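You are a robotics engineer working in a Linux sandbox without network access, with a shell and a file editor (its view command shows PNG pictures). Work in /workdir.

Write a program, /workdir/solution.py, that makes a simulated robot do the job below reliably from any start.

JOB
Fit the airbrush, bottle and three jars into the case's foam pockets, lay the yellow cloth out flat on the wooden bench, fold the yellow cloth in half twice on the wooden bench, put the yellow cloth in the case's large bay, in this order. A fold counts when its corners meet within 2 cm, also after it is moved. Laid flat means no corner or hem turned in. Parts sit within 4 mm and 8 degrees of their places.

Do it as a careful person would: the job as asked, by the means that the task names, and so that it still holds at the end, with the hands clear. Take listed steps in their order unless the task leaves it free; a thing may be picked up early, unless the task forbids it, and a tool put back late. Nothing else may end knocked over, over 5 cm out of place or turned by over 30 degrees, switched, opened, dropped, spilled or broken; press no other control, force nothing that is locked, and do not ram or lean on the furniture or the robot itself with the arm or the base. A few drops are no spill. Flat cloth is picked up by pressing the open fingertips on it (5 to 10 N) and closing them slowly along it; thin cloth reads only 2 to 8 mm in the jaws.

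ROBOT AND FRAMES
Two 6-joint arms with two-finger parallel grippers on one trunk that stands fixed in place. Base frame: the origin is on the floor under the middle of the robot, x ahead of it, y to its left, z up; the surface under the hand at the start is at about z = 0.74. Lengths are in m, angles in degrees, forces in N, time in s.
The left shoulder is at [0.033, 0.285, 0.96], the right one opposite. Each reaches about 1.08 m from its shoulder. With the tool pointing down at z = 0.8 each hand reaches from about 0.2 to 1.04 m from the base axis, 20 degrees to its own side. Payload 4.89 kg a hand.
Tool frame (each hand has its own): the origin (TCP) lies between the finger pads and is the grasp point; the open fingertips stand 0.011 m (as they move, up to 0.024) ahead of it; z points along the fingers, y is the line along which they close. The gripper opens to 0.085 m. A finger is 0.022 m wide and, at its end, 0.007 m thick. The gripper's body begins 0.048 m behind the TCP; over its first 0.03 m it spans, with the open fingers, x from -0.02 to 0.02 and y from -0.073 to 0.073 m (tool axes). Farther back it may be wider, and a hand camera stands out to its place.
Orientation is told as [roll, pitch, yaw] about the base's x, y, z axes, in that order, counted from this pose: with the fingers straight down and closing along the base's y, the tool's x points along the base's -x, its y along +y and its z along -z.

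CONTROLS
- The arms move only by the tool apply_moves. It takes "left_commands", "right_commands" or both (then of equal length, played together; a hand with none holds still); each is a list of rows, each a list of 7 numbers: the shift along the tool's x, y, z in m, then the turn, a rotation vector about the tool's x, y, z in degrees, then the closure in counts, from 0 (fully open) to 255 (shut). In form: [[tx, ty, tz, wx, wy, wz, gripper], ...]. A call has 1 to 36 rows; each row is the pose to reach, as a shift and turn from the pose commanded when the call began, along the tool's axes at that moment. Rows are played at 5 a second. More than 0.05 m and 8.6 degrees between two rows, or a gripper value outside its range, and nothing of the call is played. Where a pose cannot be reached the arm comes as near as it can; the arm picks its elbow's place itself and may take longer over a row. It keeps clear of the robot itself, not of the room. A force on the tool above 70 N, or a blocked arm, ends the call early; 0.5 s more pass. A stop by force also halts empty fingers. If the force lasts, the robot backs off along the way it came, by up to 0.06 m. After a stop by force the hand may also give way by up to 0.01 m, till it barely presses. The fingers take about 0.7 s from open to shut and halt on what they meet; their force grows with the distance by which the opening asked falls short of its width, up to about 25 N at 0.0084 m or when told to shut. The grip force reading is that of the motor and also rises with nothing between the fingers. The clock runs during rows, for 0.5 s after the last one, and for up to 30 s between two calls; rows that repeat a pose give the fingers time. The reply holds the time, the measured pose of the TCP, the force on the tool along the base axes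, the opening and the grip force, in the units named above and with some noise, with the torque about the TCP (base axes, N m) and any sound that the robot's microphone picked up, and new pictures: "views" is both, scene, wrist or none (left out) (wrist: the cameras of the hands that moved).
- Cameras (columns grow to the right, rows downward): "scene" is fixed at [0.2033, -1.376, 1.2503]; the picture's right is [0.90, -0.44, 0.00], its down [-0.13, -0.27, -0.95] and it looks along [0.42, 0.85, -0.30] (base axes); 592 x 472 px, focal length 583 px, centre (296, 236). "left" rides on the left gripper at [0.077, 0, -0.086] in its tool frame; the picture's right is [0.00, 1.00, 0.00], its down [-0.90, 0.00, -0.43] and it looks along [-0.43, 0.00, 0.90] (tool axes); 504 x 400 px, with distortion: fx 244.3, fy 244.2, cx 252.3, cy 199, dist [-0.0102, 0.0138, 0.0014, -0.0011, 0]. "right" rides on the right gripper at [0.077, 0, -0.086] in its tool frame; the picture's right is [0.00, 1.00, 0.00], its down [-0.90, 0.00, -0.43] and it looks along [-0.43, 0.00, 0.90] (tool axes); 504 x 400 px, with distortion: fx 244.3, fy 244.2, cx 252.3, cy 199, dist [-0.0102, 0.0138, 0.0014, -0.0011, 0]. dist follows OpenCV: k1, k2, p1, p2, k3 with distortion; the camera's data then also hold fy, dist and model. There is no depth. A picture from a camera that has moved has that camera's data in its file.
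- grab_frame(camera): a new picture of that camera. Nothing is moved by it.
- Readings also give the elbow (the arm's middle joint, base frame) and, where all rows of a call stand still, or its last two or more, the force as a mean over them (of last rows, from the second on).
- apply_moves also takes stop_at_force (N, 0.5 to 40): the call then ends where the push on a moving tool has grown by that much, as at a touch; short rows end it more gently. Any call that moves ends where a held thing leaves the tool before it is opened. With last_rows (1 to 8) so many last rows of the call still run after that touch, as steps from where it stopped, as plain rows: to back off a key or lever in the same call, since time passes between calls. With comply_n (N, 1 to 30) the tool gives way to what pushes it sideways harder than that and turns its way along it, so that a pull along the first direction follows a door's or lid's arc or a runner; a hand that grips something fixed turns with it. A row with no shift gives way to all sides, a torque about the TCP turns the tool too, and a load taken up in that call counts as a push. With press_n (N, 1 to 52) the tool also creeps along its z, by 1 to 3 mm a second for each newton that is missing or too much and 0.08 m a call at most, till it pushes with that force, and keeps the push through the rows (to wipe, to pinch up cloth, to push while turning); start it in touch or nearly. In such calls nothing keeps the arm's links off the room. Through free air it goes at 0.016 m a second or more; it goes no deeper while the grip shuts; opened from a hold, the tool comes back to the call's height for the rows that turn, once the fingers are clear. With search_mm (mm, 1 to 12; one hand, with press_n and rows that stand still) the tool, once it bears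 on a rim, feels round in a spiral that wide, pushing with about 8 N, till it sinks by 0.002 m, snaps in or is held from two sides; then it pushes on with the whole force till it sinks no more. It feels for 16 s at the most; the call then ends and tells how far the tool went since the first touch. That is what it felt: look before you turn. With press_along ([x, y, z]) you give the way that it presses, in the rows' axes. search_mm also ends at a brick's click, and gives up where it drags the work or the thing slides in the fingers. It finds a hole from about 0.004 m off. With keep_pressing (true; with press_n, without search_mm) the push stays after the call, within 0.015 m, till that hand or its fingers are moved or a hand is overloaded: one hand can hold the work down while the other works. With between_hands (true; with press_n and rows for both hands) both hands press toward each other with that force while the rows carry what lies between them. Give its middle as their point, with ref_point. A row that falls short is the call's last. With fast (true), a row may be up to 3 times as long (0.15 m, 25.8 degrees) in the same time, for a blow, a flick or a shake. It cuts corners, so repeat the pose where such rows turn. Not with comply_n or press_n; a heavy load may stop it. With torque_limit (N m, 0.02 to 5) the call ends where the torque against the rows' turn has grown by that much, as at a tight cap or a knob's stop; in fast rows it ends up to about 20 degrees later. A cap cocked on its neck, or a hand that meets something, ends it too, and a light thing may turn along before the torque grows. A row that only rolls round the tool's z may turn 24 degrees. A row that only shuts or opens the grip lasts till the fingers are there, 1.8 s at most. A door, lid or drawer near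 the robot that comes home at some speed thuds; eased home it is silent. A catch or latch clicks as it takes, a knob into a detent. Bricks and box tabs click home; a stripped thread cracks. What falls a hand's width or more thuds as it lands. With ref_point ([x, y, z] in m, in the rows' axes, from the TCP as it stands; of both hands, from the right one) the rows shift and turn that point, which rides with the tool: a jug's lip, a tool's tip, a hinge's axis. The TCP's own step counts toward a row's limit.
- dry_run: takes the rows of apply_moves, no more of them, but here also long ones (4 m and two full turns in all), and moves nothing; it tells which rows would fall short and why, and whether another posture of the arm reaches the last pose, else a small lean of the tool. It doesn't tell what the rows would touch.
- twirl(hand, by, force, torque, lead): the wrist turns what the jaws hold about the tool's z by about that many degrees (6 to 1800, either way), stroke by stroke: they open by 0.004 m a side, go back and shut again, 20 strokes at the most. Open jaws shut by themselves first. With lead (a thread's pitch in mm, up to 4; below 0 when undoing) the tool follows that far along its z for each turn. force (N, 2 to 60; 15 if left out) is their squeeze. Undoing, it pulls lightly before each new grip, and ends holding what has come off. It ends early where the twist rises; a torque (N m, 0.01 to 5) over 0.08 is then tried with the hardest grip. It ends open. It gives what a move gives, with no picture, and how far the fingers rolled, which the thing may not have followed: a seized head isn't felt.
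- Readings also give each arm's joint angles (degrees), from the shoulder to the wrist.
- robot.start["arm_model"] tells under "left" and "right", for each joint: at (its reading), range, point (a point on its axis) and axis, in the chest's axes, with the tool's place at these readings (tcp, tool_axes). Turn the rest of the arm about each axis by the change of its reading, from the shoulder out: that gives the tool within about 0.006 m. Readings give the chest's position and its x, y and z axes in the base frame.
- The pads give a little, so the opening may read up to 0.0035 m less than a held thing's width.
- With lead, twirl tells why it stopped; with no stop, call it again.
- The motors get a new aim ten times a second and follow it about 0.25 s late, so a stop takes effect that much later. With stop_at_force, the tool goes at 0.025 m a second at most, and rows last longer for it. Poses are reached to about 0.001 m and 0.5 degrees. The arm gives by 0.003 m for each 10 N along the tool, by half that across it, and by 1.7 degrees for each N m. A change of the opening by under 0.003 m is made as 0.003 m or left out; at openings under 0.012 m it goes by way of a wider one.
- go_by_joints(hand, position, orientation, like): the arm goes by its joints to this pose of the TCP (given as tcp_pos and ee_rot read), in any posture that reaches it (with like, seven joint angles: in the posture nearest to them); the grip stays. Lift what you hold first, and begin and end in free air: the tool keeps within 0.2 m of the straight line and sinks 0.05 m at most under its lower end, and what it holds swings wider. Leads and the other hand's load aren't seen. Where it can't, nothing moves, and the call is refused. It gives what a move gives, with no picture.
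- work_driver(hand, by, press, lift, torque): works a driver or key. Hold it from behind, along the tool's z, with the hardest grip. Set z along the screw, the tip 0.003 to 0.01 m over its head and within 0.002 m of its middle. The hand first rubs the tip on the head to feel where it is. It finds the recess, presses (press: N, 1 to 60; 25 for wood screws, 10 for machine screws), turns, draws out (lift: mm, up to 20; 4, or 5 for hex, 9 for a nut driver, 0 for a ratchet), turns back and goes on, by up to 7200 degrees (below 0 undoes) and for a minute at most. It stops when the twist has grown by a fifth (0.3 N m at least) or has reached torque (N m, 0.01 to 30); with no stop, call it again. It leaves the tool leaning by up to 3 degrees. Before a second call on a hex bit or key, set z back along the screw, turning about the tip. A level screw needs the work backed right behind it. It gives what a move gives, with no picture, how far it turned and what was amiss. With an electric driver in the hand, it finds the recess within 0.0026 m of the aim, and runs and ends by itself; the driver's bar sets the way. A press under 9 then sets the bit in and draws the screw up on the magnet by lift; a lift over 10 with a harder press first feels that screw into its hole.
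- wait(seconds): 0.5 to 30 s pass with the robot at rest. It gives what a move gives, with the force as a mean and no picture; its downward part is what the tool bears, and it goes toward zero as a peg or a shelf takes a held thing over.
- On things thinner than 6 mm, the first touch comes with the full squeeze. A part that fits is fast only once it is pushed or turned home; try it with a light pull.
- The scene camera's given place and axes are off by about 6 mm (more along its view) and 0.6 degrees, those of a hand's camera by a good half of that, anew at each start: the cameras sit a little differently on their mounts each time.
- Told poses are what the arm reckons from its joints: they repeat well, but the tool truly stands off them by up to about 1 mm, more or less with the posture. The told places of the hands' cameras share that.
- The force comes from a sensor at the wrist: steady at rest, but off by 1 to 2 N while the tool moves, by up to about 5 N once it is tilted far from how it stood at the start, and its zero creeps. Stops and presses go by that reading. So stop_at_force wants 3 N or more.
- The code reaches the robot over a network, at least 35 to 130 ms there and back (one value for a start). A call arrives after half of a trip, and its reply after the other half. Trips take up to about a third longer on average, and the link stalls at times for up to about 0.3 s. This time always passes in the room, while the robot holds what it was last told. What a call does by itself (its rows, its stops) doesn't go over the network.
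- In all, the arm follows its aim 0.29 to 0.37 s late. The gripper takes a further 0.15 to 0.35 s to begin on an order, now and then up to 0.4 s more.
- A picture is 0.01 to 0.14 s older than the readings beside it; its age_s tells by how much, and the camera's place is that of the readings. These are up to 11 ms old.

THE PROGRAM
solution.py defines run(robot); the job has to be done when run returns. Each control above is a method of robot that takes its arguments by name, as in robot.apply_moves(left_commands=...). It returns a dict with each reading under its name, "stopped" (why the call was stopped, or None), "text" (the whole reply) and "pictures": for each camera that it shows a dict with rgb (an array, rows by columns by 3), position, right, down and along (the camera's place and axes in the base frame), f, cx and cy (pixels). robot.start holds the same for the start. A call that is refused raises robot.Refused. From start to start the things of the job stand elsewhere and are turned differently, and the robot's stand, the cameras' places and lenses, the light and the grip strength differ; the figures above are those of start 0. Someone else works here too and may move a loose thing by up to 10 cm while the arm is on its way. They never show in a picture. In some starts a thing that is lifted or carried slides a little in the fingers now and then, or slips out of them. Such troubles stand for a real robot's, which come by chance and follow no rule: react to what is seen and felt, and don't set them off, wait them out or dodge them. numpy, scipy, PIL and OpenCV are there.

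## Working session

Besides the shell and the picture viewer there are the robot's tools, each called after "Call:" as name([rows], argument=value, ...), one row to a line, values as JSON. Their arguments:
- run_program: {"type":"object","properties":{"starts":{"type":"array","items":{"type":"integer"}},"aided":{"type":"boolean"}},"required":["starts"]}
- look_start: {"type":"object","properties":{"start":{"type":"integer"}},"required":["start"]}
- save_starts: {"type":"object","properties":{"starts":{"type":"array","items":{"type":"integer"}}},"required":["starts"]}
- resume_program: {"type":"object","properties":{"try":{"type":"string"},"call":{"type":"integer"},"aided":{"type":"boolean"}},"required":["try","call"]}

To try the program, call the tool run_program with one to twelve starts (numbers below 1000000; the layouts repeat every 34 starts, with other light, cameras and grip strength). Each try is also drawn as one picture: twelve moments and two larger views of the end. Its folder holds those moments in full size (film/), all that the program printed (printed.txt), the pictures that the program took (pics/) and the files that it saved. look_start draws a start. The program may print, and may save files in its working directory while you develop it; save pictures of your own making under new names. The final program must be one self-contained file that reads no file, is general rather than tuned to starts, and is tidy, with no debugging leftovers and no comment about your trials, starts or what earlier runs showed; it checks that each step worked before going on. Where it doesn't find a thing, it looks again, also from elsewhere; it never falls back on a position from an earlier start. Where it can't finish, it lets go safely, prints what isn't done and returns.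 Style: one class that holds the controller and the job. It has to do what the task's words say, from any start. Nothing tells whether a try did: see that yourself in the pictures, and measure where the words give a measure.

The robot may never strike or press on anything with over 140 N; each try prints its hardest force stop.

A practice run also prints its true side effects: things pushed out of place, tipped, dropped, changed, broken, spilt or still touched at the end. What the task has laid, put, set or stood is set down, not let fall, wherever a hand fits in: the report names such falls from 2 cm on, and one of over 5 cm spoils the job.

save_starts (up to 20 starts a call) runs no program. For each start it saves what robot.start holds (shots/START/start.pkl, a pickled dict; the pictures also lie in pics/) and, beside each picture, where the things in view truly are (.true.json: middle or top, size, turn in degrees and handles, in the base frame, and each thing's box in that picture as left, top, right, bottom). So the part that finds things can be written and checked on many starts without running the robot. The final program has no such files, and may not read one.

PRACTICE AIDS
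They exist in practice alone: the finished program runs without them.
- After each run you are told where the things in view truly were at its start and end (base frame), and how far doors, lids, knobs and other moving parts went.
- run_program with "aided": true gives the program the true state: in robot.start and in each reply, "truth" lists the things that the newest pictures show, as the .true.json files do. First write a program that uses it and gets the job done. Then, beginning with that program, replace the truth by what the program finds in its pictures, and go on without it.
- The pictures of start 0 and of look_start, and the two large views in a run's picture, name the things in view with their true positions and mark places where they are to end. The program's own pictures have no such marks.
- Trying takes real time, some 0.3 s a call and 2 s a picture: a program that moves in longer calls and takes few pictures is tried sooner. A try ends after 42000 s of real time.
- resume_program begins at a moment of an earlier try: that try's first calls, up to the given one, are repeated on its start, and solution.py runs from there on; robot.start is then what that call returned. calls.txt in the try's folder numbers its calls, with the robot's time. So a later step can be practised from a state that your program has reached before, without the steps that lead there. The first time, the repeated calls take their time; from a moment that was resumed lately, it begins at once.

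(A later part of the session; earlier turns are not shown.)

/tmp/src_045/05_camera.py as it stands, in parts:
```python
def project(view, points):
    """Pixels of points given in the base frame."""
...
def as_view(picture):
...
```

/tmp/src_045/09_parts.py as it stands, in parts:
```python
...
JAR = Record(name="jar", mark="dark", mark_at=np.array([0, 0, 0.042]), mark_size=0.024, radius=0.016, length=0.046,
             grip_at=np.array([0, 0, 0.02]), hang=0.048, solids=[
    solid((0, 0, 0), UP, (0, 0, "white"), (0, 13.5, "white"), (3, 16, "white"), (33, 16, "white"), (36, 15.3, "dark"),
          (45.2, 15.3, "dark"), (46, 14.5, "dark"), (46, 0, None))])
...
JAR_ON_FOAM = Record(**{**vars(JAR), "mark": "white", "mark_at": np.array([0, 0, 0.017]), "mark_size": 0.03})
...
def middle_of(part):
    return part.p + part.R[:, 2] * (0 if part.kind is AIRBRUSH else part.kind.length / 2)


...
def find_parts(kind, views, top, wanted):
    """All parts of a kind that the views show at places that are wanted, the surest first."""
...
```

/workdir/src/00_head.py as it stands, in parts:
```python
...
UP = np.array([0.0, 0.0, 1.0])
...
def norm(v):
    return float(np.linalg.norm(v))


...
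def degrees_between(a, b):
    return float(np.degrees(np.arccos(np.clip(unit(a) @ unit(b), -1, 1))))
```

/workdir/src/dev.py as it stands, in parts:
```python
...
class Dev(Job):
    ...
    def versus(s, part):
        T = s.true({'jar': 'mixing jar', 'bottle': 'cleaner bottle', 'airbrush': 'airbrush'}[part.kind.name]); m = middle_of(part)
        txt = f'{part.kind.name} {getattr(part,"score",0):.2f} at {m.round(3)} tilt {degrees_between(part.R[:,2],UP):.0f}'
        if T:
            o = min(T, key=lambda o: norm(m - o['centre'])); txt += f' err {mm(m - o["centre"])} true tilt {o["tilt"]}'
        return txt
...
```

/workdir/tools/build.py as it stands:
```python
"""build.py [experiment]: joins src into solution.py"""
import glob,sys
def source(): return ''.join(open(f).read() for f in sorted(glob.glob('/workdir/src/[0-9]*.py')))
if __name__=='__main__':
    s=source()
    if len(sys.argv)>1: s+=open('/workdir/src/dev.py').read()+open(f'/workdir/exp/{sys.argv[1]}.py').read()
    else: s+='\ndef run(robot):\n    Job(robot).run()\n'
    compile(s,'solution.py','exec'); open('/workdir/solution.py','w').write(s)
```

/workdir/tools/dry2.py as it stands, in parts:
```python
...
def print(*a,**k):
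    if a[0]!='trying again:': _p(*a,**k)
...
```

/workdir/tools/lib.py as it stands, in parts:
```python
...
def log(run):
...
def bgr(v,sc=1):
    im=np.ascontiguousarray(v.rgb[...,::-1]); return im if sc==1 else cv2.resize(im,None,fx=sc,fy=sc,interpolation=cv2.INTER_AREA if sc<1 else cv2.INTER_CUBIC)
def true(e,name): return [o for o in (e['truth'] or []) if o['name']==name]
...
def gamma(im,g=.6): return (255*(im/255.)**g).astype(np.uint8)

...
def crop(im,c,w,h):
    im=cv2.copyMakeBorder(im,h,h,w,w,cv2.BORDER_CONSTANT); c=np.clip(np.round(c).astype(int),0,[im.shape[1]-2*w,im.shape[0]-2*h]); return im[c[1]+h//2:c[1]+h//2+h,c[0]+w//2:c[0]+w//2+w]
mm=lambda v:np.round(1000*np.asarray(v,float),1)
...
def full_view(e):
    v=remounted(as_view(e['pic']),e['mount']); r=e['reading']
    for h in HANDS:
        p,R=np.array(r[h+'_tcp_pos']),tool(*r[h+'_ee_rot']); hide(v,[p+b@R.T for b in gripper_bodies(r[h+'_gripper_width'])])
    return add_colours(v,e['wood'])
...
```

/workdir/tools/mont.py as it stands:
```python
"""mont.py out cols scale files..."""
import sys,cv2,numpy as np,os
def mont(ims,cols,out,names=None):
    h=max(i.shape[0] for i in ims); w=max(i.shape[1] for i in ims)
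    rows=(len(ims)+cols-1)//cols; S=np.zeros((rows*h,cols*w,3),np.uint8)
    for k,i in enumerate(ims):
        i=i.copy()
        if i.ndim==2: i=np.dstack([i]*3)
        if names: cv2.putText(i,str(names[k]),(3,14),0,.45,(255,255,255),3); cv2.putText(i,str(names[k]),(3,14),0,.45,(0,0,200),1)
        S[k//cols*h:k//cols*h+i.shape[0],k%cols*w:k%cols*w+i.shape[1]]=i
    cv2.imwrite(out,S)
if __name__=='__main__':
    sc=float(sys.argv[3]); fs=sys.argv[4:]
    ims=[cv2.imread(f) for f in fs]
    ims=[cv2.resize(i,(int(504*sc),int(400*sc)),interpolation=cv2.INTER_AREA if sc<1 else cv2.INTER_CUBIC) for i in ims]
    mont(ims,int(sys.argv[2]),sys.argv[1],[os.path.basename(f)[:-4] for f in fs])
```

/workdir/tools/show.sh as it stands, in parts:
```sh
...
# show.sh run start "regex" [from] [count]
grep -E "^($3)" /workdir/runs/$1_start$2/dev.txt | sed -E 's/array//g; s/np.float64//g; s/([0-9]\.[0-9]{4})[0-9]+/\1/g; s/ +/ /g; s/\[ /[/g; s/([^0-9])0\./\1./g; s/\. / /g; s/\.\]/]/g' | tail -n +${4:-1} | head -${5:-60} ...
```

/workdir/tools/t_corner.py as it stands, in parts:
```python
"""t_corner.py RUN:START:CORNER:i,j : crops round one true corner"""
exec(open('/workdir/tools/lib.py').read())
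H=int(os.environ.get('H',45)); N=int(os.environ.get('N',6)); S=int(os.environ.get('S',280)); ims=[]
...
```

```bash
cd /workdir; cat > /tmp/q.py <<'E'
exec(open('/workdir/tools/lib.py').read())
L=log('056_start106'); ims=[]
for k,e in enumerate(L[:175]):
    if k<80: continue
    for o in true(e,'mixing jar'):
        if k in (81,85) : print(k,{a:o[a] for a in o if a not in('box',)})
T=[o for o in true(L[85],'mixing jar')+true(L[83],'mixing jar')]
c=np.array(max(T,key=lambda o:o['centre'][1])['centre']); print(c)
best=[]
for k,e in enumerate(L[80:174],80):
    v=as_view(e['pic']); q=project(v,c)
    if 40<q[0]<460 and 40<q[1]<300 and (c-v.origin)@v.axes[:,2]>0 if hasattr(v,'axes') else 40<q[0]<460 and 40<q[1]<300: best.append((norm(v.origin-c),k,q,v))
for d,k,q,v in sorted(best,key=lambda x:x[0])[:24:3]:
    im=cv2.resize(crop(gamma(bgr(v)),q,140,140),(350,350),interpolation=cv2.INTER_CUBIC); cv2.putText(im,f'{k} {d:.2f}',(2,14),0,.5,(0,0,255),1); ims.append(im)
cv2.imwrite('v/a.png',np.vstack([np.hstack(ims[:4]),np.hstack(ims[4:8])]))
E
rm -f v/a.png; timeout 100 python3 /tmp/q.py | cut -c1-300; cat src/09_parts.py
```

```text
81 {'name': 'mixing jar', 'centre': [0.553, -0.244, 0.767], 'size': [0.032, 0.032, 0.046], 'yaw': -98.0, 'tilt': 0, 'foot_top_z': [0.744, 0.79]}
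81 {'name': 'mixing jar', 'centre': [0.456, -0.308, 0.775], 'size': [0.032, 0.032, 0.046], 'yaw': -18.0, 'tilt': 0, 'foot_top_z': [0.752, 0.798]}
81 {'name': 'mixing jar', 'centre': [0.512, -0.312, 0.775], 'size': [0.032, 0.032, 0.046], 'yaw': 64.0, 'tilt': 0, 'foot_top_z': [0.752, 0.798]}
85 {'name': 'mixing jar', 'centre': [0.553, -0.244, 0.767], 'size': [0.032, 0.032, 0.046], 'yaw': -98.0, 'tilt': 0, 'foot_top_z': [0.744, 0.79]}
85 {'name': 'mixing jar', 'centre': [0.456, -0.308, 0.775], 'size': [0.032, 0.032, 0.046], 'yaw': -18.0, 'tilt': 0, 'foot_top_z': [0.752, 0.798]}
85 {'name': 'mixing jar', 'centre': [0.512, -0.312, 0.775], 'size': [0.032, 0.032, 0.046], 'yaw': 64.0, 'tilt': 0, 'foot_top_z': [0.752, 0.798]}
[ 0.553 -0.244  0.767]
def solid(origin, axis, *profile):
    """A body of revolution; each row of the profile gives a height and a radius, in mm, and the colour from there on."""
    axis = np.array(axis, float)
    first = unit(np.cross(axis, [0.3, 0.5, 0.8]))
    return Record(origin=np.array(origin) / 1000, axes=np.column_stack([first, np.cross(axis, first), axis]),
                  profile=np.array([row[:2] for row in profile]) / 1000, colours=[row[2] for row in profile])


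JAR = Record(name="jar", mark="dark", mark_at=np.array([0, 0, 0.042]), mark_size=0.024, radius=0.016, length=0.046,
             grip_at=np.array([0, 0, 0.02]), hang=0.048, solids=[
    solid((0, 0, 0), UP, (0, 0, "white"), (0, 13.5, "white"), (3, 16, "white"), (33, 16, "white"), (36, 15.3, "dark"),
          (45.2, 15.3, "dark"), (46, 14.5, "dark"), (46, 0, None))])
BOTTLE = Record(name="bottle", mark="blue", mark_at=np.array([0, 0, 0.078]), mark_size=0.02, radius=0.0195, length=0.084,
                grip_at=np.array([0, 0, 0.036]), hang=0.062, solids=[
    solid((0, 0, 0), UP, (0, 0, "white"), (0, 16.5, "white"), (3, 19.5, "label"), (55, 19.5, "white"), (68.5, 11, "blue"),
          (83.2, 11, "blue"), (84, 10.2, "blue"), (84, 0, None))])
AIRBRUSH = Record(name="airbrush", mark="red", mark_at=np.array([0.042, 0, 0]), mark_size=0.03, radius=0.007, length=0.15,
                  grip_at=np.array([0.022, 0, 0]), hang=0.032, solids=[
    solid((0, 0, 0), (1, 0, 0), (-75, 0, "chrome"), (-75, 2, "chrome"), (-52, 6.2, "chrome"), (14.5, 6.2, "red"), (35, 5.9, "red"),
          (57, 4.6, "red"), (74, 2.6, "red"), (75, 0, None)),
    solid((-37.3, 0, 0), (0, 1, 0), (6, 3.3, "chrome"), (21, 7.2, "chrome"), (33, 7.2, "chrome"), (33, 0, None)),
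    solid((-7.3, 0, 0), (0, -1, 0), (6, 4.8, "chrome"), (16, 4.8, "chrome"), (16, 7, "chrome"), (25.5, 7, "chrome"),
          (25.5, 3.7, "chrome"), (32, 3.7, "chrome"), (32, 0, None))])
KINDS = (AIRBRUSH, BOTTLE, JAR)
# On the dark foam a jar is known by its white body, and one that stands on its lid by its white bottom.
JAR_ON_FOAM = Record(**{**vars(JAR), "mark": "white", "mark_at": np.array([0, 0, 0.017]), "mark_size": 0.03})
JAR_ON_HEAD = Record(**{**vars(JAR_ON_FOAM), "mark_at": np.zeros(3), "solids": [
    solid((0, 0, 0), UP, (0, 0, "white"), (0, 13.5, "white"), (2.5, 16, "chrome"), (36, 16, "dark"), (46, 15, "dark"), (46, 0, None))]})
PLACES = [(AIRBRUSH, np.array([-0.005, -0.1296, POCKET_FLOOR + AIRBRUSH.radius]))] + [
    (JAR if k else BOTTLE, np.array([x, y, POCKET_FLOOR])) for k, (x, y, _) in enumerate(ROUND_POCKETS)]
RING = np.array([toward(a) for a in range(0, 360, 15)])


def part_outline(kind, eye):
    """The edges of a part that are seen from the eye, by colour: points, and ways that have the colour on their right."""
    found = []
    for body in kind.solids:
        e = body.axes.T @ (eye - body.origin)
        (h, r), runs = body.profile.T, np.diff(body.profile, axis=0)
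        bands = runs / np.linalg.norm(runs, axis=1, keepdims=True)
        faces = bands[:, :1] * (RING @ e - r[:-1, None]) - bands[:, 1:] * (e[2] - h[:-1, None]) > 0
        edges = []
        for k, (up, out) in enumerate(bands):
            for end, other, sign in ((k, k - 1, 1), (k + 1, k + 1, -1)):
                if 0 <= other < len(bands):
                    border = body.colours[other] != body.colours[k] and "label" not in (body.colours[other], body.colours[k])
                    ring = RING[faces[k] & (~faces[other] | border)][::1 if r[end] > 0.01 else 2]
                    edges.append((k, r[end] * ring + h[end] * UP, ring[:, [1, 0, 2]] * [-1, 1, 0], sign * (out * ring + up * UP)))
            cosine = (up * r[k] + out * (e[2] - h[k])) / max(up * norm(e[:2]), 1e-9)
            count = int(runs[k, 0] / 0.003)
            if count and abs(cosine) < 1:
                t = (np.arange(count)[:, None] + 0.5) / count
                for side in (1, -1):
                    ray = toward(heading(e) + side * np.degrees(np.arccos(cosine)))
                    edges.append((k, (r[k] + t * runs[k, 1]) * ray + (h[k] + t * runs[k, 0]) * UP,
                                  np.tile(out * ray + up * UP, (count, 1)), np.tile(out * UP - up * ray, (count, 1))))
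        points, ways, inward = (np.vstack([edge[n] for edge in edges]) for n in (1, 2, 3))
        ways *= np.sign((np.cross(points - e, ways) * inward).sum(axis=1, keepdims=True))
        found.append((body.origin + points @ body.axes.T, ways @ body.axes.T,
                      np.concatenate([np.full(len(edge[1]), body.colours[edge[0]], "U6") for edge in edges])))
    points, ways, colours = (np.concatenate(column) for column in zip(*found))
    sight = points[:, None] + np.arange(0.004, 0.08, 0.004)[:, None] * unit(eye - points.mean(axis=0))
    clear = np.ones(len(points), bool)
    for body in kind.solids:
        x, y, z = ((sight - body.origin) @ body.axes).T
        clear &= ~(np.hypot(x, y) < np.interp(z, *body.profile.T, left=0, right=0) - 0.0015).any(axis=0)
    return {colour: (points[clear & (colours == colour)], ways[clear & (colours == colour)]) for colour in np.unique(colours[clear])}


def add_marks(view):
    """Gives a view, for each of the parts' colours, an image that is high on it, and one that tells where it may be."""
    if not hasattr(view, "marks"):
        red, green, blue = (cv2.GaussianBlur(view.rgb.astype(np.float32), (0, 0), 0.6) / view.exposure).transpose(2, 0, 1)
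        grey = tinted(view, "grey") ** 0.3
        pale = 0.7 * green + 1.3 * (view.blue - view.red)
        marks = {"dark": (-1.5 * green, cv2.dilate(grey * (view.light < 0.62), disc(2))), "white": (blue, grey * (view.light > 0.45)),
                 "chrome": (pale, grey), "label": (pale, (view.blue - view.red > 0.15) * 1.0),
                 "blue": (1.3 * (blue - red), tinted(view, "blue") ** 0.3), "red": (1.5 * (red - green), tinted(view, "red") ** 0.3)}
        view.marks = {name: (np.where(view.seen, level, np.nan), likely) for name, (level, likely) in marks.items()}
    return view


def pick(image, pixels):
    """The image's values at the nearest pixels; NaN outside it."""
    column, row = np.moveaxis(np.rint(pixels).astype(int), -1, 0)
    inside = (row >= 0) & (row < image.shape[0]) & (column >= 0) & (column < image.shape[1])
    return np.where(inside, image[row * inside, column * inside], np.nan)


def part_scores(kind, views, places, R):
    """How well the views show a part, turned as given, at each of several places; 1 at best."""
    sums, counts = {}, {}
    for view in views:
        middle = places.mean(axis=0)
        wide = max(1.5, 0.002 * view.fx / norm(view.origin - middle))
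        for colour, (points, ways) in part_outline(kind, R.T @ (view.origin - middle)).items():
            level, likely = view.marks[colour]
            across = wide * edge_normals(view, middle + points @ R.T, ways @ R.T)[1]
            pixels = project(view, places[:, None] + points @ R.T)
            step = pick(level, pixels + across) - pick(level, pixels - across)
            good = np.clip((np.abs(step) if colour == "chrome" else step) / 0.2, -0.5, 1) * pick(likely, pixels + across)
            length = np.linalg.norm(np.cross(ways @ R.T, unit(view.origin - middle)), axis=1) ** 2
            sums[colour] = sums.get(colour, 0) + np.nansum(good * length, axis=1)
            counts[colour] = counts.get(colour, 0) + np.isfinite(good) @ length
    return (sum(sums.values()) / (sum(counts.values()) + 6) + sums.get(kind.mark, 0) / (counts.get(kind.mark, 0) + 3)) / 2


def right_colours(kind, views, p, R):
    """How well a part's upper faces show their colours in the views, from 0 to 1."""
    tests = {"dark": lambda view: (tinted(view, "grey") > 0.2) & (view.light < 0.62),
             "white": lambda view: (tinted(view, "grey") > 0.05) & (view.light > 0.8),
             "blue": lambda view: tinted(view, "blue") > 0.05, "red": lambda view: view.red > 0.3}
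    found = {}
    for body in kind.solids:
        for (h, r), (up, out), colour in zip(body.profile, np.diff(body.profile, axis=0), body.colours):
            normals = (up * RING - out * UP) @ (R @ body.axes).T / np.hypot(up, out)
            if colour in tests and np.hypot(up, out) > 0.006:
                for view, share in itertools.product(views, (0.35, 0.5, 0.65)):
                    points = p + (body.origin + ((r + share * out) * RING + (h + share * up) * UP) @ body.axes.T) @ R.T
                    pixels = project(view, points[(normals[:, 2] > 0.6) & (normals @ unit(view.origin - p) > 0.6)])
                    pixels = pixels[pick(view.seen, pixels) == 1]
                    colours = Record(**{name: pick(getattr(view, name), pixels) for name in ("red", "blue", "light")})
                    found.setdefault(colour, []).extend(tests[colour](colours))
    return float(np.clip(min([2.5 * np.mean(hits) - 0.6 for hits in found.values() if hits], default=1), 0, 1))


def mark_spots(kind, view, top):
    """Pixels at which a view shows a patch like the part's lid, cap or handle, the most telling first."""
    if kind.mark in ("dark", "white"):
        image = tinted(view, "grey") ** 0.5 * np.clip((0.62 - view.light if kind.mark == "dark" else view.light - 0.7) / 0.25, 0, 1)
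    else:
        image = tinted(view, kind.mark)
    size = 0.3 * kind.mark_size * view.fx / (view.origin[2] - top)
    image = (image * view.seen).astype(np.float32)
    blobs = cv2.GaussianBlur(image, (0, 0), 0.7 * size) - cv2.GaussianBlur(image, (0, 0), 2.2 * size)
    peaks = np.argwhere((blobs > 0.08) & (blobs == ndimage.maximum_filter(blobs, int(4 * size) | 1)))
    return peaks[np.argsort(-blobs[tuple(peaks.T)])][:, ::-1].astype(float)


def resting_turns(kind):
    """The ways in which a part may rest, each with the height of its origin over what it rests on."""
    if kind is AIRBRUSH:
        return [(turn(UP, yaw) @ turn([1, 0, 0], roll), kind.radius) for yaw in range(0, 360, 6) for roll in (0, 180)]
    if kind is JAR_ON_HEAD:
        return [(turn([0, 1, 0], 180), kind.length)]
    return [(turn(UP, yaw) @ turn([0, 1, 0], 90), kind.radius) for yaw in range(0, 360, 10)] + [(np.eye(3), 0.0)]


def refine_part(kind, views, p, R, spread=(0.004, 0.004, 0.004, 2.0)):
    """Fits a part's pose to the edges in the views."""
    centre = kind.mark_at / 2
    for reaches in ((4, 2), (2, 2)):
        outlines = [(view, part_outline(kind, R.T @ (view.origin - p))) for view in views]
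        middle, axes = p + R @ centre, R

        def pose(x):
            turned = Rotation.from_rotvec(x[3:], degrees=True).as_matrix() @ axes
            return middle + x[:3] - turned @ centre, turned

        def model(x):
            q, S = pose(x)
            return [(view, view.marks[colour][0], q + points @ S.T, ways @ S.T)
                    for view, outline in outlines for colour, (points, ways) in outline.items()]

        p, R = pose(fit_edges(model, np.zeros(6), [*spread, spread[3], 6.0], reaches, faint=0.05).numbers)
    return Record(kind=kind, model=kind, p=p, R=R, score=float(part_scores(kind, views, p[None], R)[0]) * right_colours(kind, views, p, R))


def middle_of(part):
    return part.p + part.R[:, 2] * (0 if part.kind is AIRBRUSH else part.kind.length / 2)


def lying(part):
    return part.kind is not AIRBRUSH and abs(part.R[2, 2]) < 0.7


def part_box(part):
    kind, middle = part.kind, middle_of(part)
    if kind is AIRBRUSH:
        return box_at(middle, heading(part.R[:, 0]), (kind.length, 0.066), middle[2] + kind.radius, 0.02)
    if lying(part):
        return box_at(middle, heading(part.R[:, 2]), (kind.length, 2 * kind.radius), middle[2] + kind.radius, 0.005)
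    return box_at(middle, 0, (2 * kind.radius,) * 2, middle[2] + kind.length / 2, kind.radius)


def part_bodies(part):
    """A part as convex bodies, a little larger than it is."""
    return [part.p + (body.origin + np.vstack([(r + 0.002) * RING + h * UP for h, r in body.profile]) @ body.axes.T) @ part.R.T
            for body in part.kind.solids]


def find_parts(kind, views, top, wanted):
    """All parts of a kind that the views show at places that are wanted, the surest first."""
    views = [add_marks(view) for view in views]
    around = np.stack(np.mgrid[-3:4, -3:4, 0:1], axis=-1).reshape(-1, 3) * (0.003 if kind is AIRBRUSH else 0.002)
    parts = []
    for view in views:
        spots = [px for px in mark_spots(kind, view, top) if wanted(on_plane(view, px, top + 0.03))][:8]
        for pixel in spots:
            if any(norm(project(view, part.p + part.R @ kind.mark_at) - pixel) < 6 and part.score > 0.6 for part in parts):
                continue
            guesses = []
            for R, height in resting_turns(kind):
                mark = on_plane(view, pixel, top + 0.004 + height + (R @ kind.mark_at)[2])
                scores = part_scores(kind, [view], mark - R @ kind.mark_at + around, R)
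                guesses.append((scores.max(), mark + around[scores.argmax()], R))
            best = None
            for _, mark, R in sorted(guesses, key=lambda guess: -guess[0])[:3] + guesses[-1:]:
                line = (view.origin - mark) / (view.origin[2] - mark[2])
                places = (mark - R @ kind.mark_at + np.arange(-0.004, 0.046, 0.003)[:, None, None] * line + around[::2] / 2).reshape(-1, 3)
                scores = part_scores(kind, views, places, R) - 0.5 * (places[:, 2] - places[:, 2].min())
                if best is None or scores.max() > best[0]:
                    best = (scores.max(), places[scores.argmax()], R)
            if best[0] > 0.25:
                parts.append(refine_part(kind, views, *best[1:]))
    return distinct(parts)


def distinct(parts):
    """The parts that are sure enough and not in the place of a surer one, the surest first."""
    kept = []
    for part in sorted(parts, key=lambda part: -part.score):
        if part.score > 0.5 and all(outside(part_box(other), middle_of(part)) > 0.008 for other in kept):
            kept.append(part)
    return kept
```

View /workdir/v/a.png

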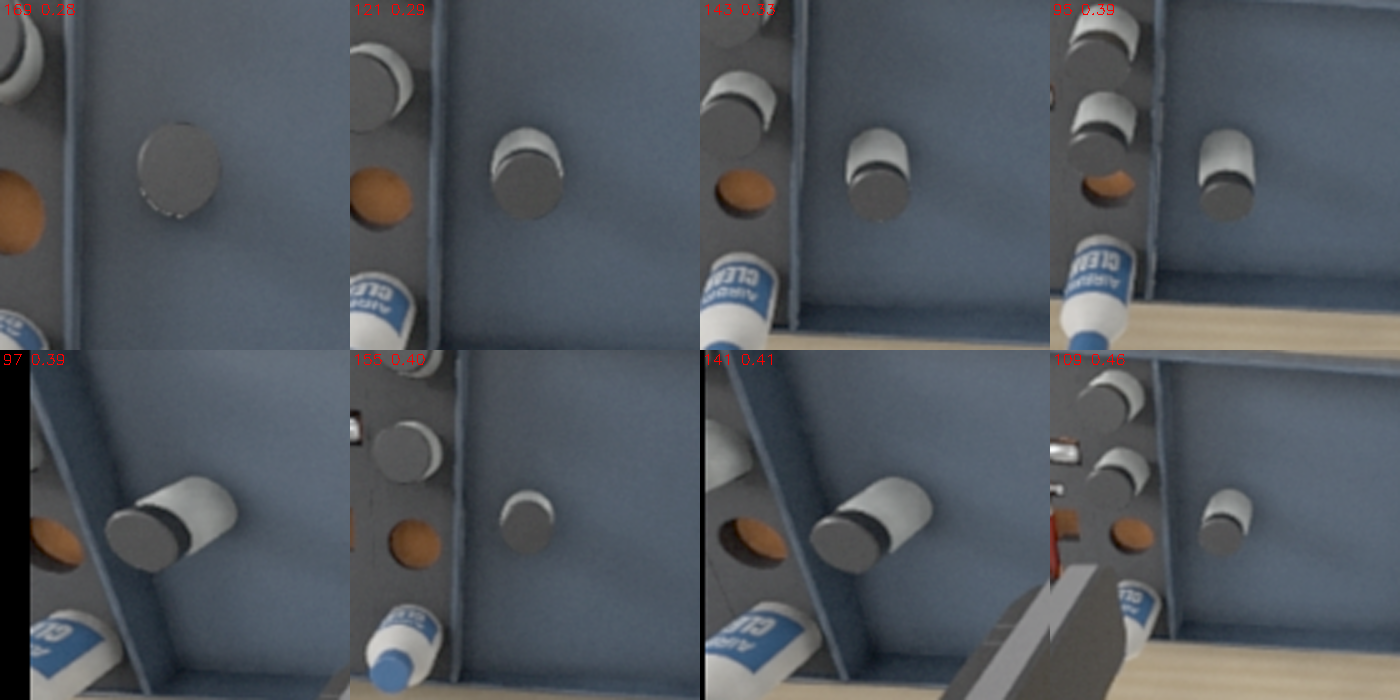

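```bash
cd /workdir; cat src/40_look.py; sed -n '/def case_boxes/,/^$/p' src/08_things.py; cat > /tmp/q.py <<'E'
exec(open('/workdir/tools/lib.py').read())
L=log('056_start106'); print([(k,e['tag']) for k,e in enumerate(L) if 84<k<112][::2])
c=np.array([.553,-.244,.767])
for ks in (range(92,108),range(114,130),range(80,86),[121,143],[169,105],[169,95]):
    V=[full_view(L[k]) for k in ks]
    for m in (JAR,JAR_ON_FOAM):
        P=find_parts(m,V,.74,lambda p:norm((p-c)[:2])<.05); print(ks,m.mark,[(round(p.score,2),mm(middle_of(p)-c).tolist(),round(degrees_between(p.R[:,2],UP))) for p in P])
E
timeout 300 python3 /tmp/q.py | cut -c1-300
```

```text
    # ------------------------------------------------------------------ looking

    def look(self, camera):
        """A new view, with the camera's place corrected and the robot marked as hiding what is behind it."""
        self.rest()
        view = remounted(as_view(self.robot.grab_frame(camera=camera)["pictures"][camera]), self.mount[camera])
        round_one = np.vstack([RING[::3], 0.7 * (RING[::3] + UP), 0.7 * (RING[::3] - UP), UP, -UP])
        for hand in HANDS:
            p, R = self.pose(hand)
            hide(view, [p + body @ R.T for body in gripper_bodies(self.opening(hand))])
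            balls = self.outline(hand, p, R, margin=-2.0)
            if hand != camera and balls is not None:
                hide(view, [ball[:3] + 1.15 * ball[3] * round_one for ball in balls[:-3]])
        return add_colours(view, self.wood[camera]) if camera in self.wood else view

    def sweep(self, stops, height):
        """Views from both hands' cameras; each stop gives how far ahead they stand and how far to the side each does."""
        self.rise(HANDS)
        views = []
        for x, *sides in stops:
            self.travel({hand: (np.array([x, min(y, self.bench.left - 0.16), self.top + height]), tool()) for hand, y in zip(HANDS, sides)},
                        brisk=True, opening=FULL_OPENING)
            views += [self.look(hand) for hand in HANDS]
        return views

    def calibrate(self):
        """Finds how the hands' cameras sit on their mounts, and how they show the wood."""
        told = [in_tool_axes(as_view(self.robot.start["pictures"][hand]), self.pose(hand)) for hand in HANDS]
        views = self.sweep(SURVEY_STOPS[:0:-1], SURVEY_HEIGHT)
        for k, hand in enumerate(HANDS):
            self.mount[hand] = mount_error([told[k]] + [Record(**{**vars(told[k]), "rgb": view.rgb}) for view in views[k::2]])[0]
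            self.wood[hand] = wood_colour(views[k::2], self.top)
        self.wood["scene"] = wood_colour([self.look("scene")], self.top)

    def survey(self):
        """Maps the bench and the larger things on it; gives the views."""
        views = self.sweep(SURVEY_STOPS, SURVEY_HEIGHT)
        self.bench = find_bench(views, self.top)
        grid = self.bench.grid
        wood = np.nan_to_num(from_above(views, lambda view: tinted(view, "wood"), self.top, grid)) > 0.55
        self.bench.bare = MAP_STEP * ndimage.distance_transform_edt(np.pad(closed(wood, 1), 1))[1:-1, 1:-1]
        self.heap = find_heap(views, yellow, self.top, 0.075, grid)
        found = {"board": find_board(views, self.top, grid),
                 "shirt": find_heap(views, lambda view: tinted(view, "teal"), self.top, 0.052, grid)}
        self.boxes.update({name: box for name, box in found.items() if box})
        self.cloth_at = at_height(self.heap.middle, self.top) if self.heap else None
        guess = spot_case(views, self.top, grid)
        if guess is not None:
            self.note_case(views, guess, (6, 4, 2, 2))
        self.homes = {**{name: box.middle for name, box in self.boxes.items()}, **self.homes}
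        return views

    def note_case(self, views, guess, *tries):
        """Measures the case's place, given a guess; False where the views don't show it there."""
        (x, y, yaw), share = max((fit_case(views, self.top, guess, reaches) for reaches in tries), key=lambda fit: fit[1])
        if share > CASE_SHARE:
            self.case = np.array([x, y, self.top]), turn(UP, yaw)
            self.boxes["case"] = box_at((x, y), yaw, CASE_SIZE, self.top + CASE_SIZE[2])
        return share > CASE_SHARE

    def check_case(self, views, covering=()):
        """Measures the case anew in close views, leaving out what parts cover."""
        views = [Record(**{**vars(view), "seen": view.seen.copy()}) for view in views]
        for view in views:
            hide(view, [body for part in [*covering, *self.packed_parts()] for body in part_bodies(part)])
        return self.note_case(views, [*self.case[0][:2], heading(self.case[1][:, 0])], (3, 2, 2), (6, 3, 2), (12, 6, 3, 2))

    def over(self, point, height, aheads, unlike=()):
        """The idle hand that looks at a point best, and its poses for that, with the fingers so far beyond the point.

        The camera is kept off the sides from which it has looked already."""
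        best = None
        for lean, hand, yaw in itertools.product((0, 14, 26), self.idle(), range(-180, 180, 30)):
            frame = at_height(point, self.top), turn(np.cross(UP, [0.3, 0, 0] - at_height(point, 0)), lean)
            poses = [placed(frame, ((height - self.top + 0.001 * lean) * UP + ahead * toward(yaw), tool(yaw=yaw))) for ahead in aheads]
            gap = min(min(self.room(hand, *pose), self.apart(self.others_parked({hand: pose}))) for pose in poses)
            merit = (min(gap, 0.015) - 3e-4 * lean - 0.004 * norm(point - self.arms[hand].base)
                     - 1e-5 * degrees_between(poses[0][1][:, 0], self.pose(hand)[1][:, 0])
                     - 0.006 * sum(degrees_between(poses[0][1][:, 0], side) < 75 for side in unlike))
            if best is None or merit > best[0]:
                best = (merit, gap, hand, poses)
        if best[1] < 0:
            raise Trouble("a place is out of the cameras' reach")
        return best[2:]

    def close_up(self, point, height):
        hand, poses = self.over(point, height, (0.06, -0.04))
        self.come({hand: poses[0]}, FULL_OPENING)
        views = [self.look(hand)]
        self.move({hand: poses[1:]}, speed=0.12)
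        return views + [self.look(hand)]

    def see_cloth(self, height=0.41, looks=3):
        """The cloth's outline, from as many views as it takes to show all of it."""
        views, sides = [], []
        for _ in range(looks):
            hand, (pose,) = self.over(self.cloth_at, self.top + height, (-0.01,), sides)
            self.come({hand: pose}, FULL_OPENING)
            views.append(self.look(hand))
            sides.append(pose[1][:, 0])
            shape = cloth_shape(views, self.ground(self.cloth_at, -0.004) + 0.002, self.cloth_at)
            if shape is None or shape.sure.mean() < 0.1:
                self.cloth_at = None
                raise Trouble("the cloth isn't where it was")
            self.cloth_at = at_height(shape.middle, self.top)
            if shape.sure.all():
                break
        return shape

def case_boxes(frame):
    """The case's floor, foam and walls."""
    wide, long, high = CASE_SIZE
    split = BAY_MIDDLE[1] - BAY_SIZE[1] / 2
    pieces = [(0, 0, wide, long, BAY_MIDDLE[2]), (0, (split - long / 2) / 2, wide, split + long / 2, FOAM_TOP)]
    pieces += [(0, y, wide, 0.004, high) for y in (0.002 - long / 2, split - 0.002, long / 2 - 0.002)]
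    pieces += [(x, 0, 0.004, long, high) for x in (0.002 - wide / 2, wide / 2 - 0.002)]
    p, R = frame
    return [box_at(p + R @ [x, y, 0], heading(R[:, 0]), size, p[2] + top) for x, y, *size, top in pieces]

[(85, 'sweep survey'), (87, 'sweep survey'), (89, 'sweep survey'), (91, 'sweep survey'), (93, 'sweep search_parts'), (95, 'sweep search_parts'), (97, 'sweep search_parts'), (99, 'sweep search_parts'), (101, 'sweep search_parts'), (103, 'sweep search_parts'), (105, 'sweep search_parts'), (107, 'sweep
range(92, 108) dark []
range(92, 108) white [(0.52, [0.4, 0.4, -0.7], 0)]
range(114, 130) dark []
range(114, 130) white [(0.65, [0.4, 0.2, -0.8], 0)]
range(80, 86) dark []
range(80, 86) white [(0.53, [0.0, -0.3, -1.2], 1)]
[121, 143] dark []
[121, 143] white [(0.59, [0.0, 0.2, 0.3], 1)]
[169, 105] dark []
[169, 105] white []
[169, 95] dark []
[169, 95] white []
```

```bash
cd /workdir; cat > /tmp/q.py <<'E'
exec(open('/workdir/tools/lib.py').read())
L=log('056_start123'); last=None
for k,e in enumerate(L):
    for o in true(e,'cleaner bottle'):
        c=(o['centre'],o['tilt'])
        if k>50 and c!=last: print(k,e['tag'],e['call'],c)
        last=c
L=log('056_start109'); last=None
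for k,e in enumerate(L):
    for o in true(e,'airbrush case'):
        c=(o['centre'],o['yaw'])
        if k>50 and c!=last: print('109',k,e['tag'],e['call'],c)
        last=c
E
timeout 300 python3 /tmp/q.py | cut -c1-300
```

```text
57 sweep survey 262 ([0.621, -0.257, 0.784], 70)
69 find_tip find_tip 311 ([0.62, -0.257, 0.784], 70)
109 69 close_up check_pockets 313 ([0.685, -0.192, 0.755], 175.0)
109 79 sweep survey 352 ([0.68, -0.242, 0.755], 175.0)
109 105 landed 493 ([0.694, -0.248, 0.755], 171.0)
```

```bash
cd /workdir; grep -nE "^(TAKE|TOOK |LOWER|SITS|EMPTY|PRINT|INSPECT|SEARCH|CASE|PUSH)|heard|stopped" runs/056_start123/dev.txt | sed 's/np.float64//g' | cut -c1-200 | head -70;  cat > /tmp/q.py <<'E'
exec(open('/workdir/tools/lib.py').read())
L=log('056_start123'); last=None
for k,e in enumerate(L[:62]):
    for o in true(e,'cleaner bottle'):
        c=(o['centre'],o['tilt'])
        if c!=last: print(k,e['tag'],e['call'],c)
        last=c
E
timeout 300 python3 /tmp/q.py | cut -c1-300; cat src/60_space.py
```

```text
17:CASE True [ 0.4829 -0.0633  0.74  ] 10.519782013736515 [ 2.9 -1.3] 0.5
18:EMPTY 0
19:EMPTY 1
20:EMPTY 2
21:EMPTY 3
22:EMPTY 4
23:SEARCH 0 ['jar 0.89 at [0.474 0.577 0.771] tilt 0 err [1.1 1.4 0. ] true tilt 0', 'jar 0.89 at [0.443 0.448 0.771] tilt 0 err [1.2 1.5 0. ] true tilt 0', 'airbrush 0.85 at [0.38  0.513 0.755] tilt 
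29:INSPECT [0.38  0.513 0.755] ['airbrush 0.91 at [0.38  0.512 0.755] tilt 0 err [0.8 1.5 0. ] true tilt 2', 'jar 0.90 at [0.443 0.448 0.771] tilt 0 err [0.6 1.  0. ] true tilt 0', 'jar 0.82 at [0.279
30:TAKE airbrush 0.91 at [0.38  0.512 0.755] tilt 0 err [0.8 1.5 0. ] true tilt 2 left slant 0 gap 0.011
38:TOOK 0.0128
41:CASE True [ 0.4802 -0.0622  0.74  ] 10.50162641724629 [ 0.2 -0.2] 0.5
43:   [48 81/185] l [0.5203, -0.1868, 0.7781] [0.0, -0.3, -169.6] w=0.0128 F=[-0.3, 0.6, 0.4] move lower lee 0.034 stopped in row 16 (left hand): the force on the tool changed by as muc
44:LOWER -1.3 [-0.3  0.6  0.4]
52:CASE True [ 0.4824 -0.0619  0.74  ] 10.451434353813744 [2.4 0.1] -0.5
53:SITS 0 None
58:INSPECT [0.54  0.485 0.79 ] ['bottle 0.87 at [0.539 0.484 0.79 ] tilt 0 err [ 0.3 -0.2  0. ] true tilt 0']
59:TAKE bottle 0.87 at [0.539 0.484 0.79 ] tilt 0 err [ 0.3 -0.2  0. ] true tilt 0 left slant 0 gap 0.061
66:TOOK 0.0378
69:CASE True [ 0.4818 -0.0615  0.74  ] 10.631900778975982 [1.8 0.5] -0.4
71:   [76 129/253] l [0.5769, -0.1127, 0.8112] [0.2, 0.1, 10.6] w=0.0378 F=[0.1, 0.4, 0.8] move lower lee 0.067 stopped in row 16 (left hand): the force on the tool changed by as muc
72:LOWER -0.9 [0.1 0.4 0.8]
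80:CASE True [ 0.4826 -0.0615  0.74  ] 10.421575235766687 [2.6 0.5] 0.4
81:SITS 1 None
87:INSPECT [0.443 0.448 0.771] ['jar 0.81 at [0.442 0.447 0.771] tilt 0 err [0.4 0.4 0. ] true tilt 0']
88:TAKE jar 0.81 at [0.442 0.447 0.771] tilt 0 err [0.4 0.4 0. ] true tilt 0 left slant 0 gap 0.075
96:TOOK 0.032
99:CASE True [ 0.4815 -0.0616  0.74  ] 10.576860032746243 [1.5 0.4] 0.6
101:   [106 181/318] l [0.5168, -0.1221, 0.7949] [0.0, -0.2, 10.8] w=0.032 F=[0.1, 0.1, 0.9] move lower lee 0.051 stopped in row 16 (left hand): the force on the tool changed by as muc
102:LOWER -1.6 [0.1 0.1 0.9]
110:CASE True [ 0.4822 -0.0614  0.74  ] 10.434876416420668 [2.2 0.6] -0.6
111:SITS 2 None
117:INSPECT [0.474 0.577 0.771] ['jar 0.82 at [0.473 0.576 0.771] tilt 0 err [ 0.1 -0.   0. ] true tilt 0']
118:TAKE jar 0.82 at [0.473 0.576 0.771] tilt 0 err [ 0.1 -0.   0. ] true tilt 0 left slant 0 gap 0.065
126:TOOK 0.032
129:CASE True [ 0.481  -0.0617  0.74  ] 10.602012114217017 [1.  0.3] -0.4
131:   [136 234/386] l [0.4618, -0.1318, 0.7958] [-0.1, 0.2, 10.6] w=0.032 F=[-0.2, 0.0, 0.8] move lower lee 0.051 stopped in row 15 (left hand): the force on the tool changed by as muc
132:LOWER -0.7 [-0.2  0.   0.8]
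140:CASE True [ 0.4826 -0.0615  0.74  ] 10.361984604264151 [2.6 0.5] -0.6
141:SITS 3 None
147:INSPECT [0.279 0.552 0.756] ['jar 0.87 at [0.279 0.552 0.756] tilt 90 err [ 1.3 -0.1  0. ] true tilt 90']
148:TAKE jar 0.87 at [0.279 0.552 0.756] tilt 90 err [ 1.3 -0.1  0. ] true tilt 90 left slant 110 gap 0.025
156:TOOK 0.0314
160:   [166 285/449] l [0.7051, 0.03, 0.7705] [-0.1, 20.0, -0.2] w=0.0314 F=[-0.7, -0.6, 0.3] move lower lee 0.052 stopped in row 15 (left hand): the force on the tool changed by as muc
161:LOWER 0.4 [-0.7 -0.6  0.3]
170:INSPECT [0.697 0.03  0.756] ['jar 0.80 at [0.698 0.03  0.756] tilt 90 err [1.8 0.3 0. ] true tilt 90']
171:TAKE jar 0.80 at [0.698 0.03  0.756] tilt 90 err [1.8 0.3 0. ] true tilt 90 right slant 45 gap 0.015
179:TOOK 0.0317
183:   [190 328/503] r [0.6802, -0.001, 0.7689] [0.4, -45.1, 90.0] w=0.0314 F=[0.1, 0.8, 0.0] move lower lee 0.003 stopped in row 16 (right hand): the force on the tool changed by as mu
184:LOWER -1.7 [0.1 0.8 0. ]
193:INSPECT [0.68  0.01  0.763] ['jar 0.74 at [0.68  0.01  0.763] tilt 0 err [1.4 0.2 0. ] true tilt 0']
194:TAKE jar 0.74 at [0.68  0.01  0.763] tilt 0 err [1.4 0.2 0. ] true tilt 0 right slant 0 gap 0.065
202:TOOK 0.032
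205:CASE True [ 0.4819 -0.0622  0.74  ] 10.369541993267758 [ 1.9 -0.2] -0.6
207:   [214 370/554] r [0.4077, -0.1426, 0.805] [0.2, 0.1, 10.3] w=0.032 F=[-0.3, -0.2, -0.3] move lower lee 0.051 stopped in row 10 (right hand): the force on the tool changed by as mu
208:LOWER 8.5 [-0.3 -0.2 -0.3]
217:CASE True [ 0.4842 -0.0628  0.74  ] 10.071554093934838 [ 1.2 -0.8] 0.1
218:SITS 4 None
223:CASE True [ 0.4838 -0.0625  0.74  ] 10.02997583536985 [ 0.8 -0.5] 0.0
224:SITS 0 None
225:SITS 1 None
226:SITS 2 None
227:SITS 3 None
228:SITS 4 None
229:PRINT packed 409 657
236:PUSH board [ 3.9 37.4  0. ]
246:CASE True [ 0.4851 -0.0637  0.74  ] 10.211114731802361 [ 2.1 -1.7] 0.2
253:PUSH case [  23.  -127.5    0. ]
263:CASE True [ 0.5081 -0.1921  0.74  ] 10.435864083514256 [ 2.1 -1.1] -0.6
413:   [422 752/2409] l [0.773, 0.3213, 0.8242] [-0.1, 0.2, 79.8] w=0.0614 F=[-0.5, 0.4, -0.3] | r [0.721, 0.0318, 0.8222] [0.0, 0.2, 80.3] w=0.0608 F=[-0.6, 0.3, -0.7] move rise lee 0.045 stopped in 
520:   [494 915/3101] l [0.5014, 0.3718, 0.8177] [0.3, 0.2, 80.2] w=0.0621 F=[-0.7, 0.5, -0.2] | r [0.4531, 0.0725, 0.8171] [-0.3, -0.2, 80.4] w=0.0614 F=[-0.3, 0.1, -1.0] move rise lee 0.063 stopped 
0 sweep calibrate 3 ([0.539, 0.484, 0.79], 0)
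20 bring fit_in 74 ([0.576, -0.114, 0.874], 0)
21 close_up check_pockets 83 ([0.576, -0.113, 0.794], 0)
42 bring set_down 188 ([0.595, -0.127, 0.784], 70)
47 close_up check_pockets 222 ([0.597, -0.129, 0.784], 69)
57 sweep survey 262 ([0.621, -0.257, 0.784], 70)
    # ------------------------------------------------------------------ room on the bench

    def free(self, points, lowest=0.0, edge=True):
        """Level distance of points from the bench's ends and from all that stands higher than so much on it."""
        x, y = points[..., 0], points[..., 1]
        gaps = [self.bench.far - x, self.bench.left - y, y - self.bench.right] + [x - self.bench.near] * edge
        return np.min(gaps + [outside(box, points) for box in self.boxes.values() if box.top > self.top + lowest], axis=0)

    def free_map(self, lowest=0.0, edge=True):
        """The same as free, as a function that is quick for very many points."""
        table = self.free(np.moveaxis(np.mgrid[0:1.3:0.003, -0.9:0.9:0.003], 0, -1), lowest, edge)
        return lambda points: table[tuple(np.moveaxis(np.clip(np.rint((points[..., :2] + [0, 0.9]) / 0.003), 0, np.array(table.shape) - 1).astype(int), -1, 0))]

    def bench_grid(self, step):
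        x, y = np.mgrid[max(self.bench.near, 0.3):1.0:step, -0.45:0.55:step]
        return np.column_stack([x.ravel(), y.ravel(), np.full(x.size, self.top)])

    def within_reach(self, hand, points, nearest=0.33, farthest=0.88):
        span = np.linalg.norm((points - self.arms[hand].base)[..., :2], axis=-1)
        return (span > nearest) & (span < farthest)

    def note_packed(self):
        self.boxes.update({index: part_box(self.place_of(index)) for index in self.packed})

    def push(self, name, away, most, from_bay=False):
        """Slides the board or the case, square to its sides, by so much at the most and not off the bench."""
        box = self.boxes[name]
        axes = turn(UP, box.yaw)
        side = int(np.argmax(np.abs(away @ axes)))
        way = axes[:, side] * np.sign(away @ axes[:, side])
        margins = box.middle[:2] - np.abs(axes[:2, :2]) @ box.half - [self.bench.near, self.bench.right + 0.03]
        distance = min([most] + [margin / -part for margin, part in zip(margins, way) if part < -0.01])
        wall, opening = (axes @ BAY_MIDDLE @ way + BAY_SIZE[side] / 2, 0.04) if from_bay else (-box.half[side], 0.075)
        for hand in sorted(HANDS, key=lambda hand: norm(box.middle - self.arms[hand].base)):
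            for grips in self.grip_choices({hand: (box.middle + (wall - 0.021) * way, np.cross(UP, way))}, opening, uneven=0.009):
                p, R = lifted(grips[hand], 0.0025)
                if distance > 0.008 and self.room(hand, p + (0.01 + distance) * way + 0.1 * UP, R) > 0:
                    self.come({hand: (p + 0.03 * UP, R)}, opening)
                    self.go(hand, p, speed=0.025, stop_at_force=6)
                    start = self.pose(hand)[0]
                    self.shift([hand], (0.01 + distance) * way, speed=0.02, stop_at_force=25)
                    box.middle = box.middle + max((self.pose(hand)[0] - start) @ way - 0.01, 0) * way
                    self.case = at_height(self.boxes["case"].middle, self.top), self.case[1]
                    self.note_packed()
                    self.shift([hand], -0.01 * way, speed=0.05)
                    self.rise([hand])
                    return

    def make_room(self):
        """Widens the space between the board and the case, where the cloth wouldn't lie free in it."""
        self.note_packed()
        self.case_from = self.boxes["case"].middle
        grips = self.abreast(np.array([0.55, 0.0, self.top + 0.3]), CLOTH_SIDE - 2 * SIDE_IN)
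        for name, other in (("board", "case"), ("case", "board")):
            lay = self.plan_spread([(grips, 0), (grips, 180)], 0.27)
            lack = ROOM_WANTED - (lay.gap if lay else -0.02)
            if "board" in self.boxes and lack > 0.008:
                here = self.boxes[name].middle
                most = min(3.5 * lack, 0.13) if name == "case" else MOST_SHIFT - norm(here - self.homes[name])
                self.push(name, here - self.boxes[other].middle, most, from_bay=name == "case")
                self.survey()
                self.note_packed()

    def put_case_back(self):
        """Slides the case back, where making room has left it far from its place."""
        for _ in range(3):
            here = self.boxes["case"].middle
            if norm(here - self.homes["case"]) < MOST_SHIFT or norm(here - self.case_from) < 0.015:
                return
            self.push("case", self.case_from - here, norm(here - self.case_from))
            self.check_case(self.close_up(self.case[0], self.top + 0.2))
        raise Trouble("the case isn't back in its place")
```

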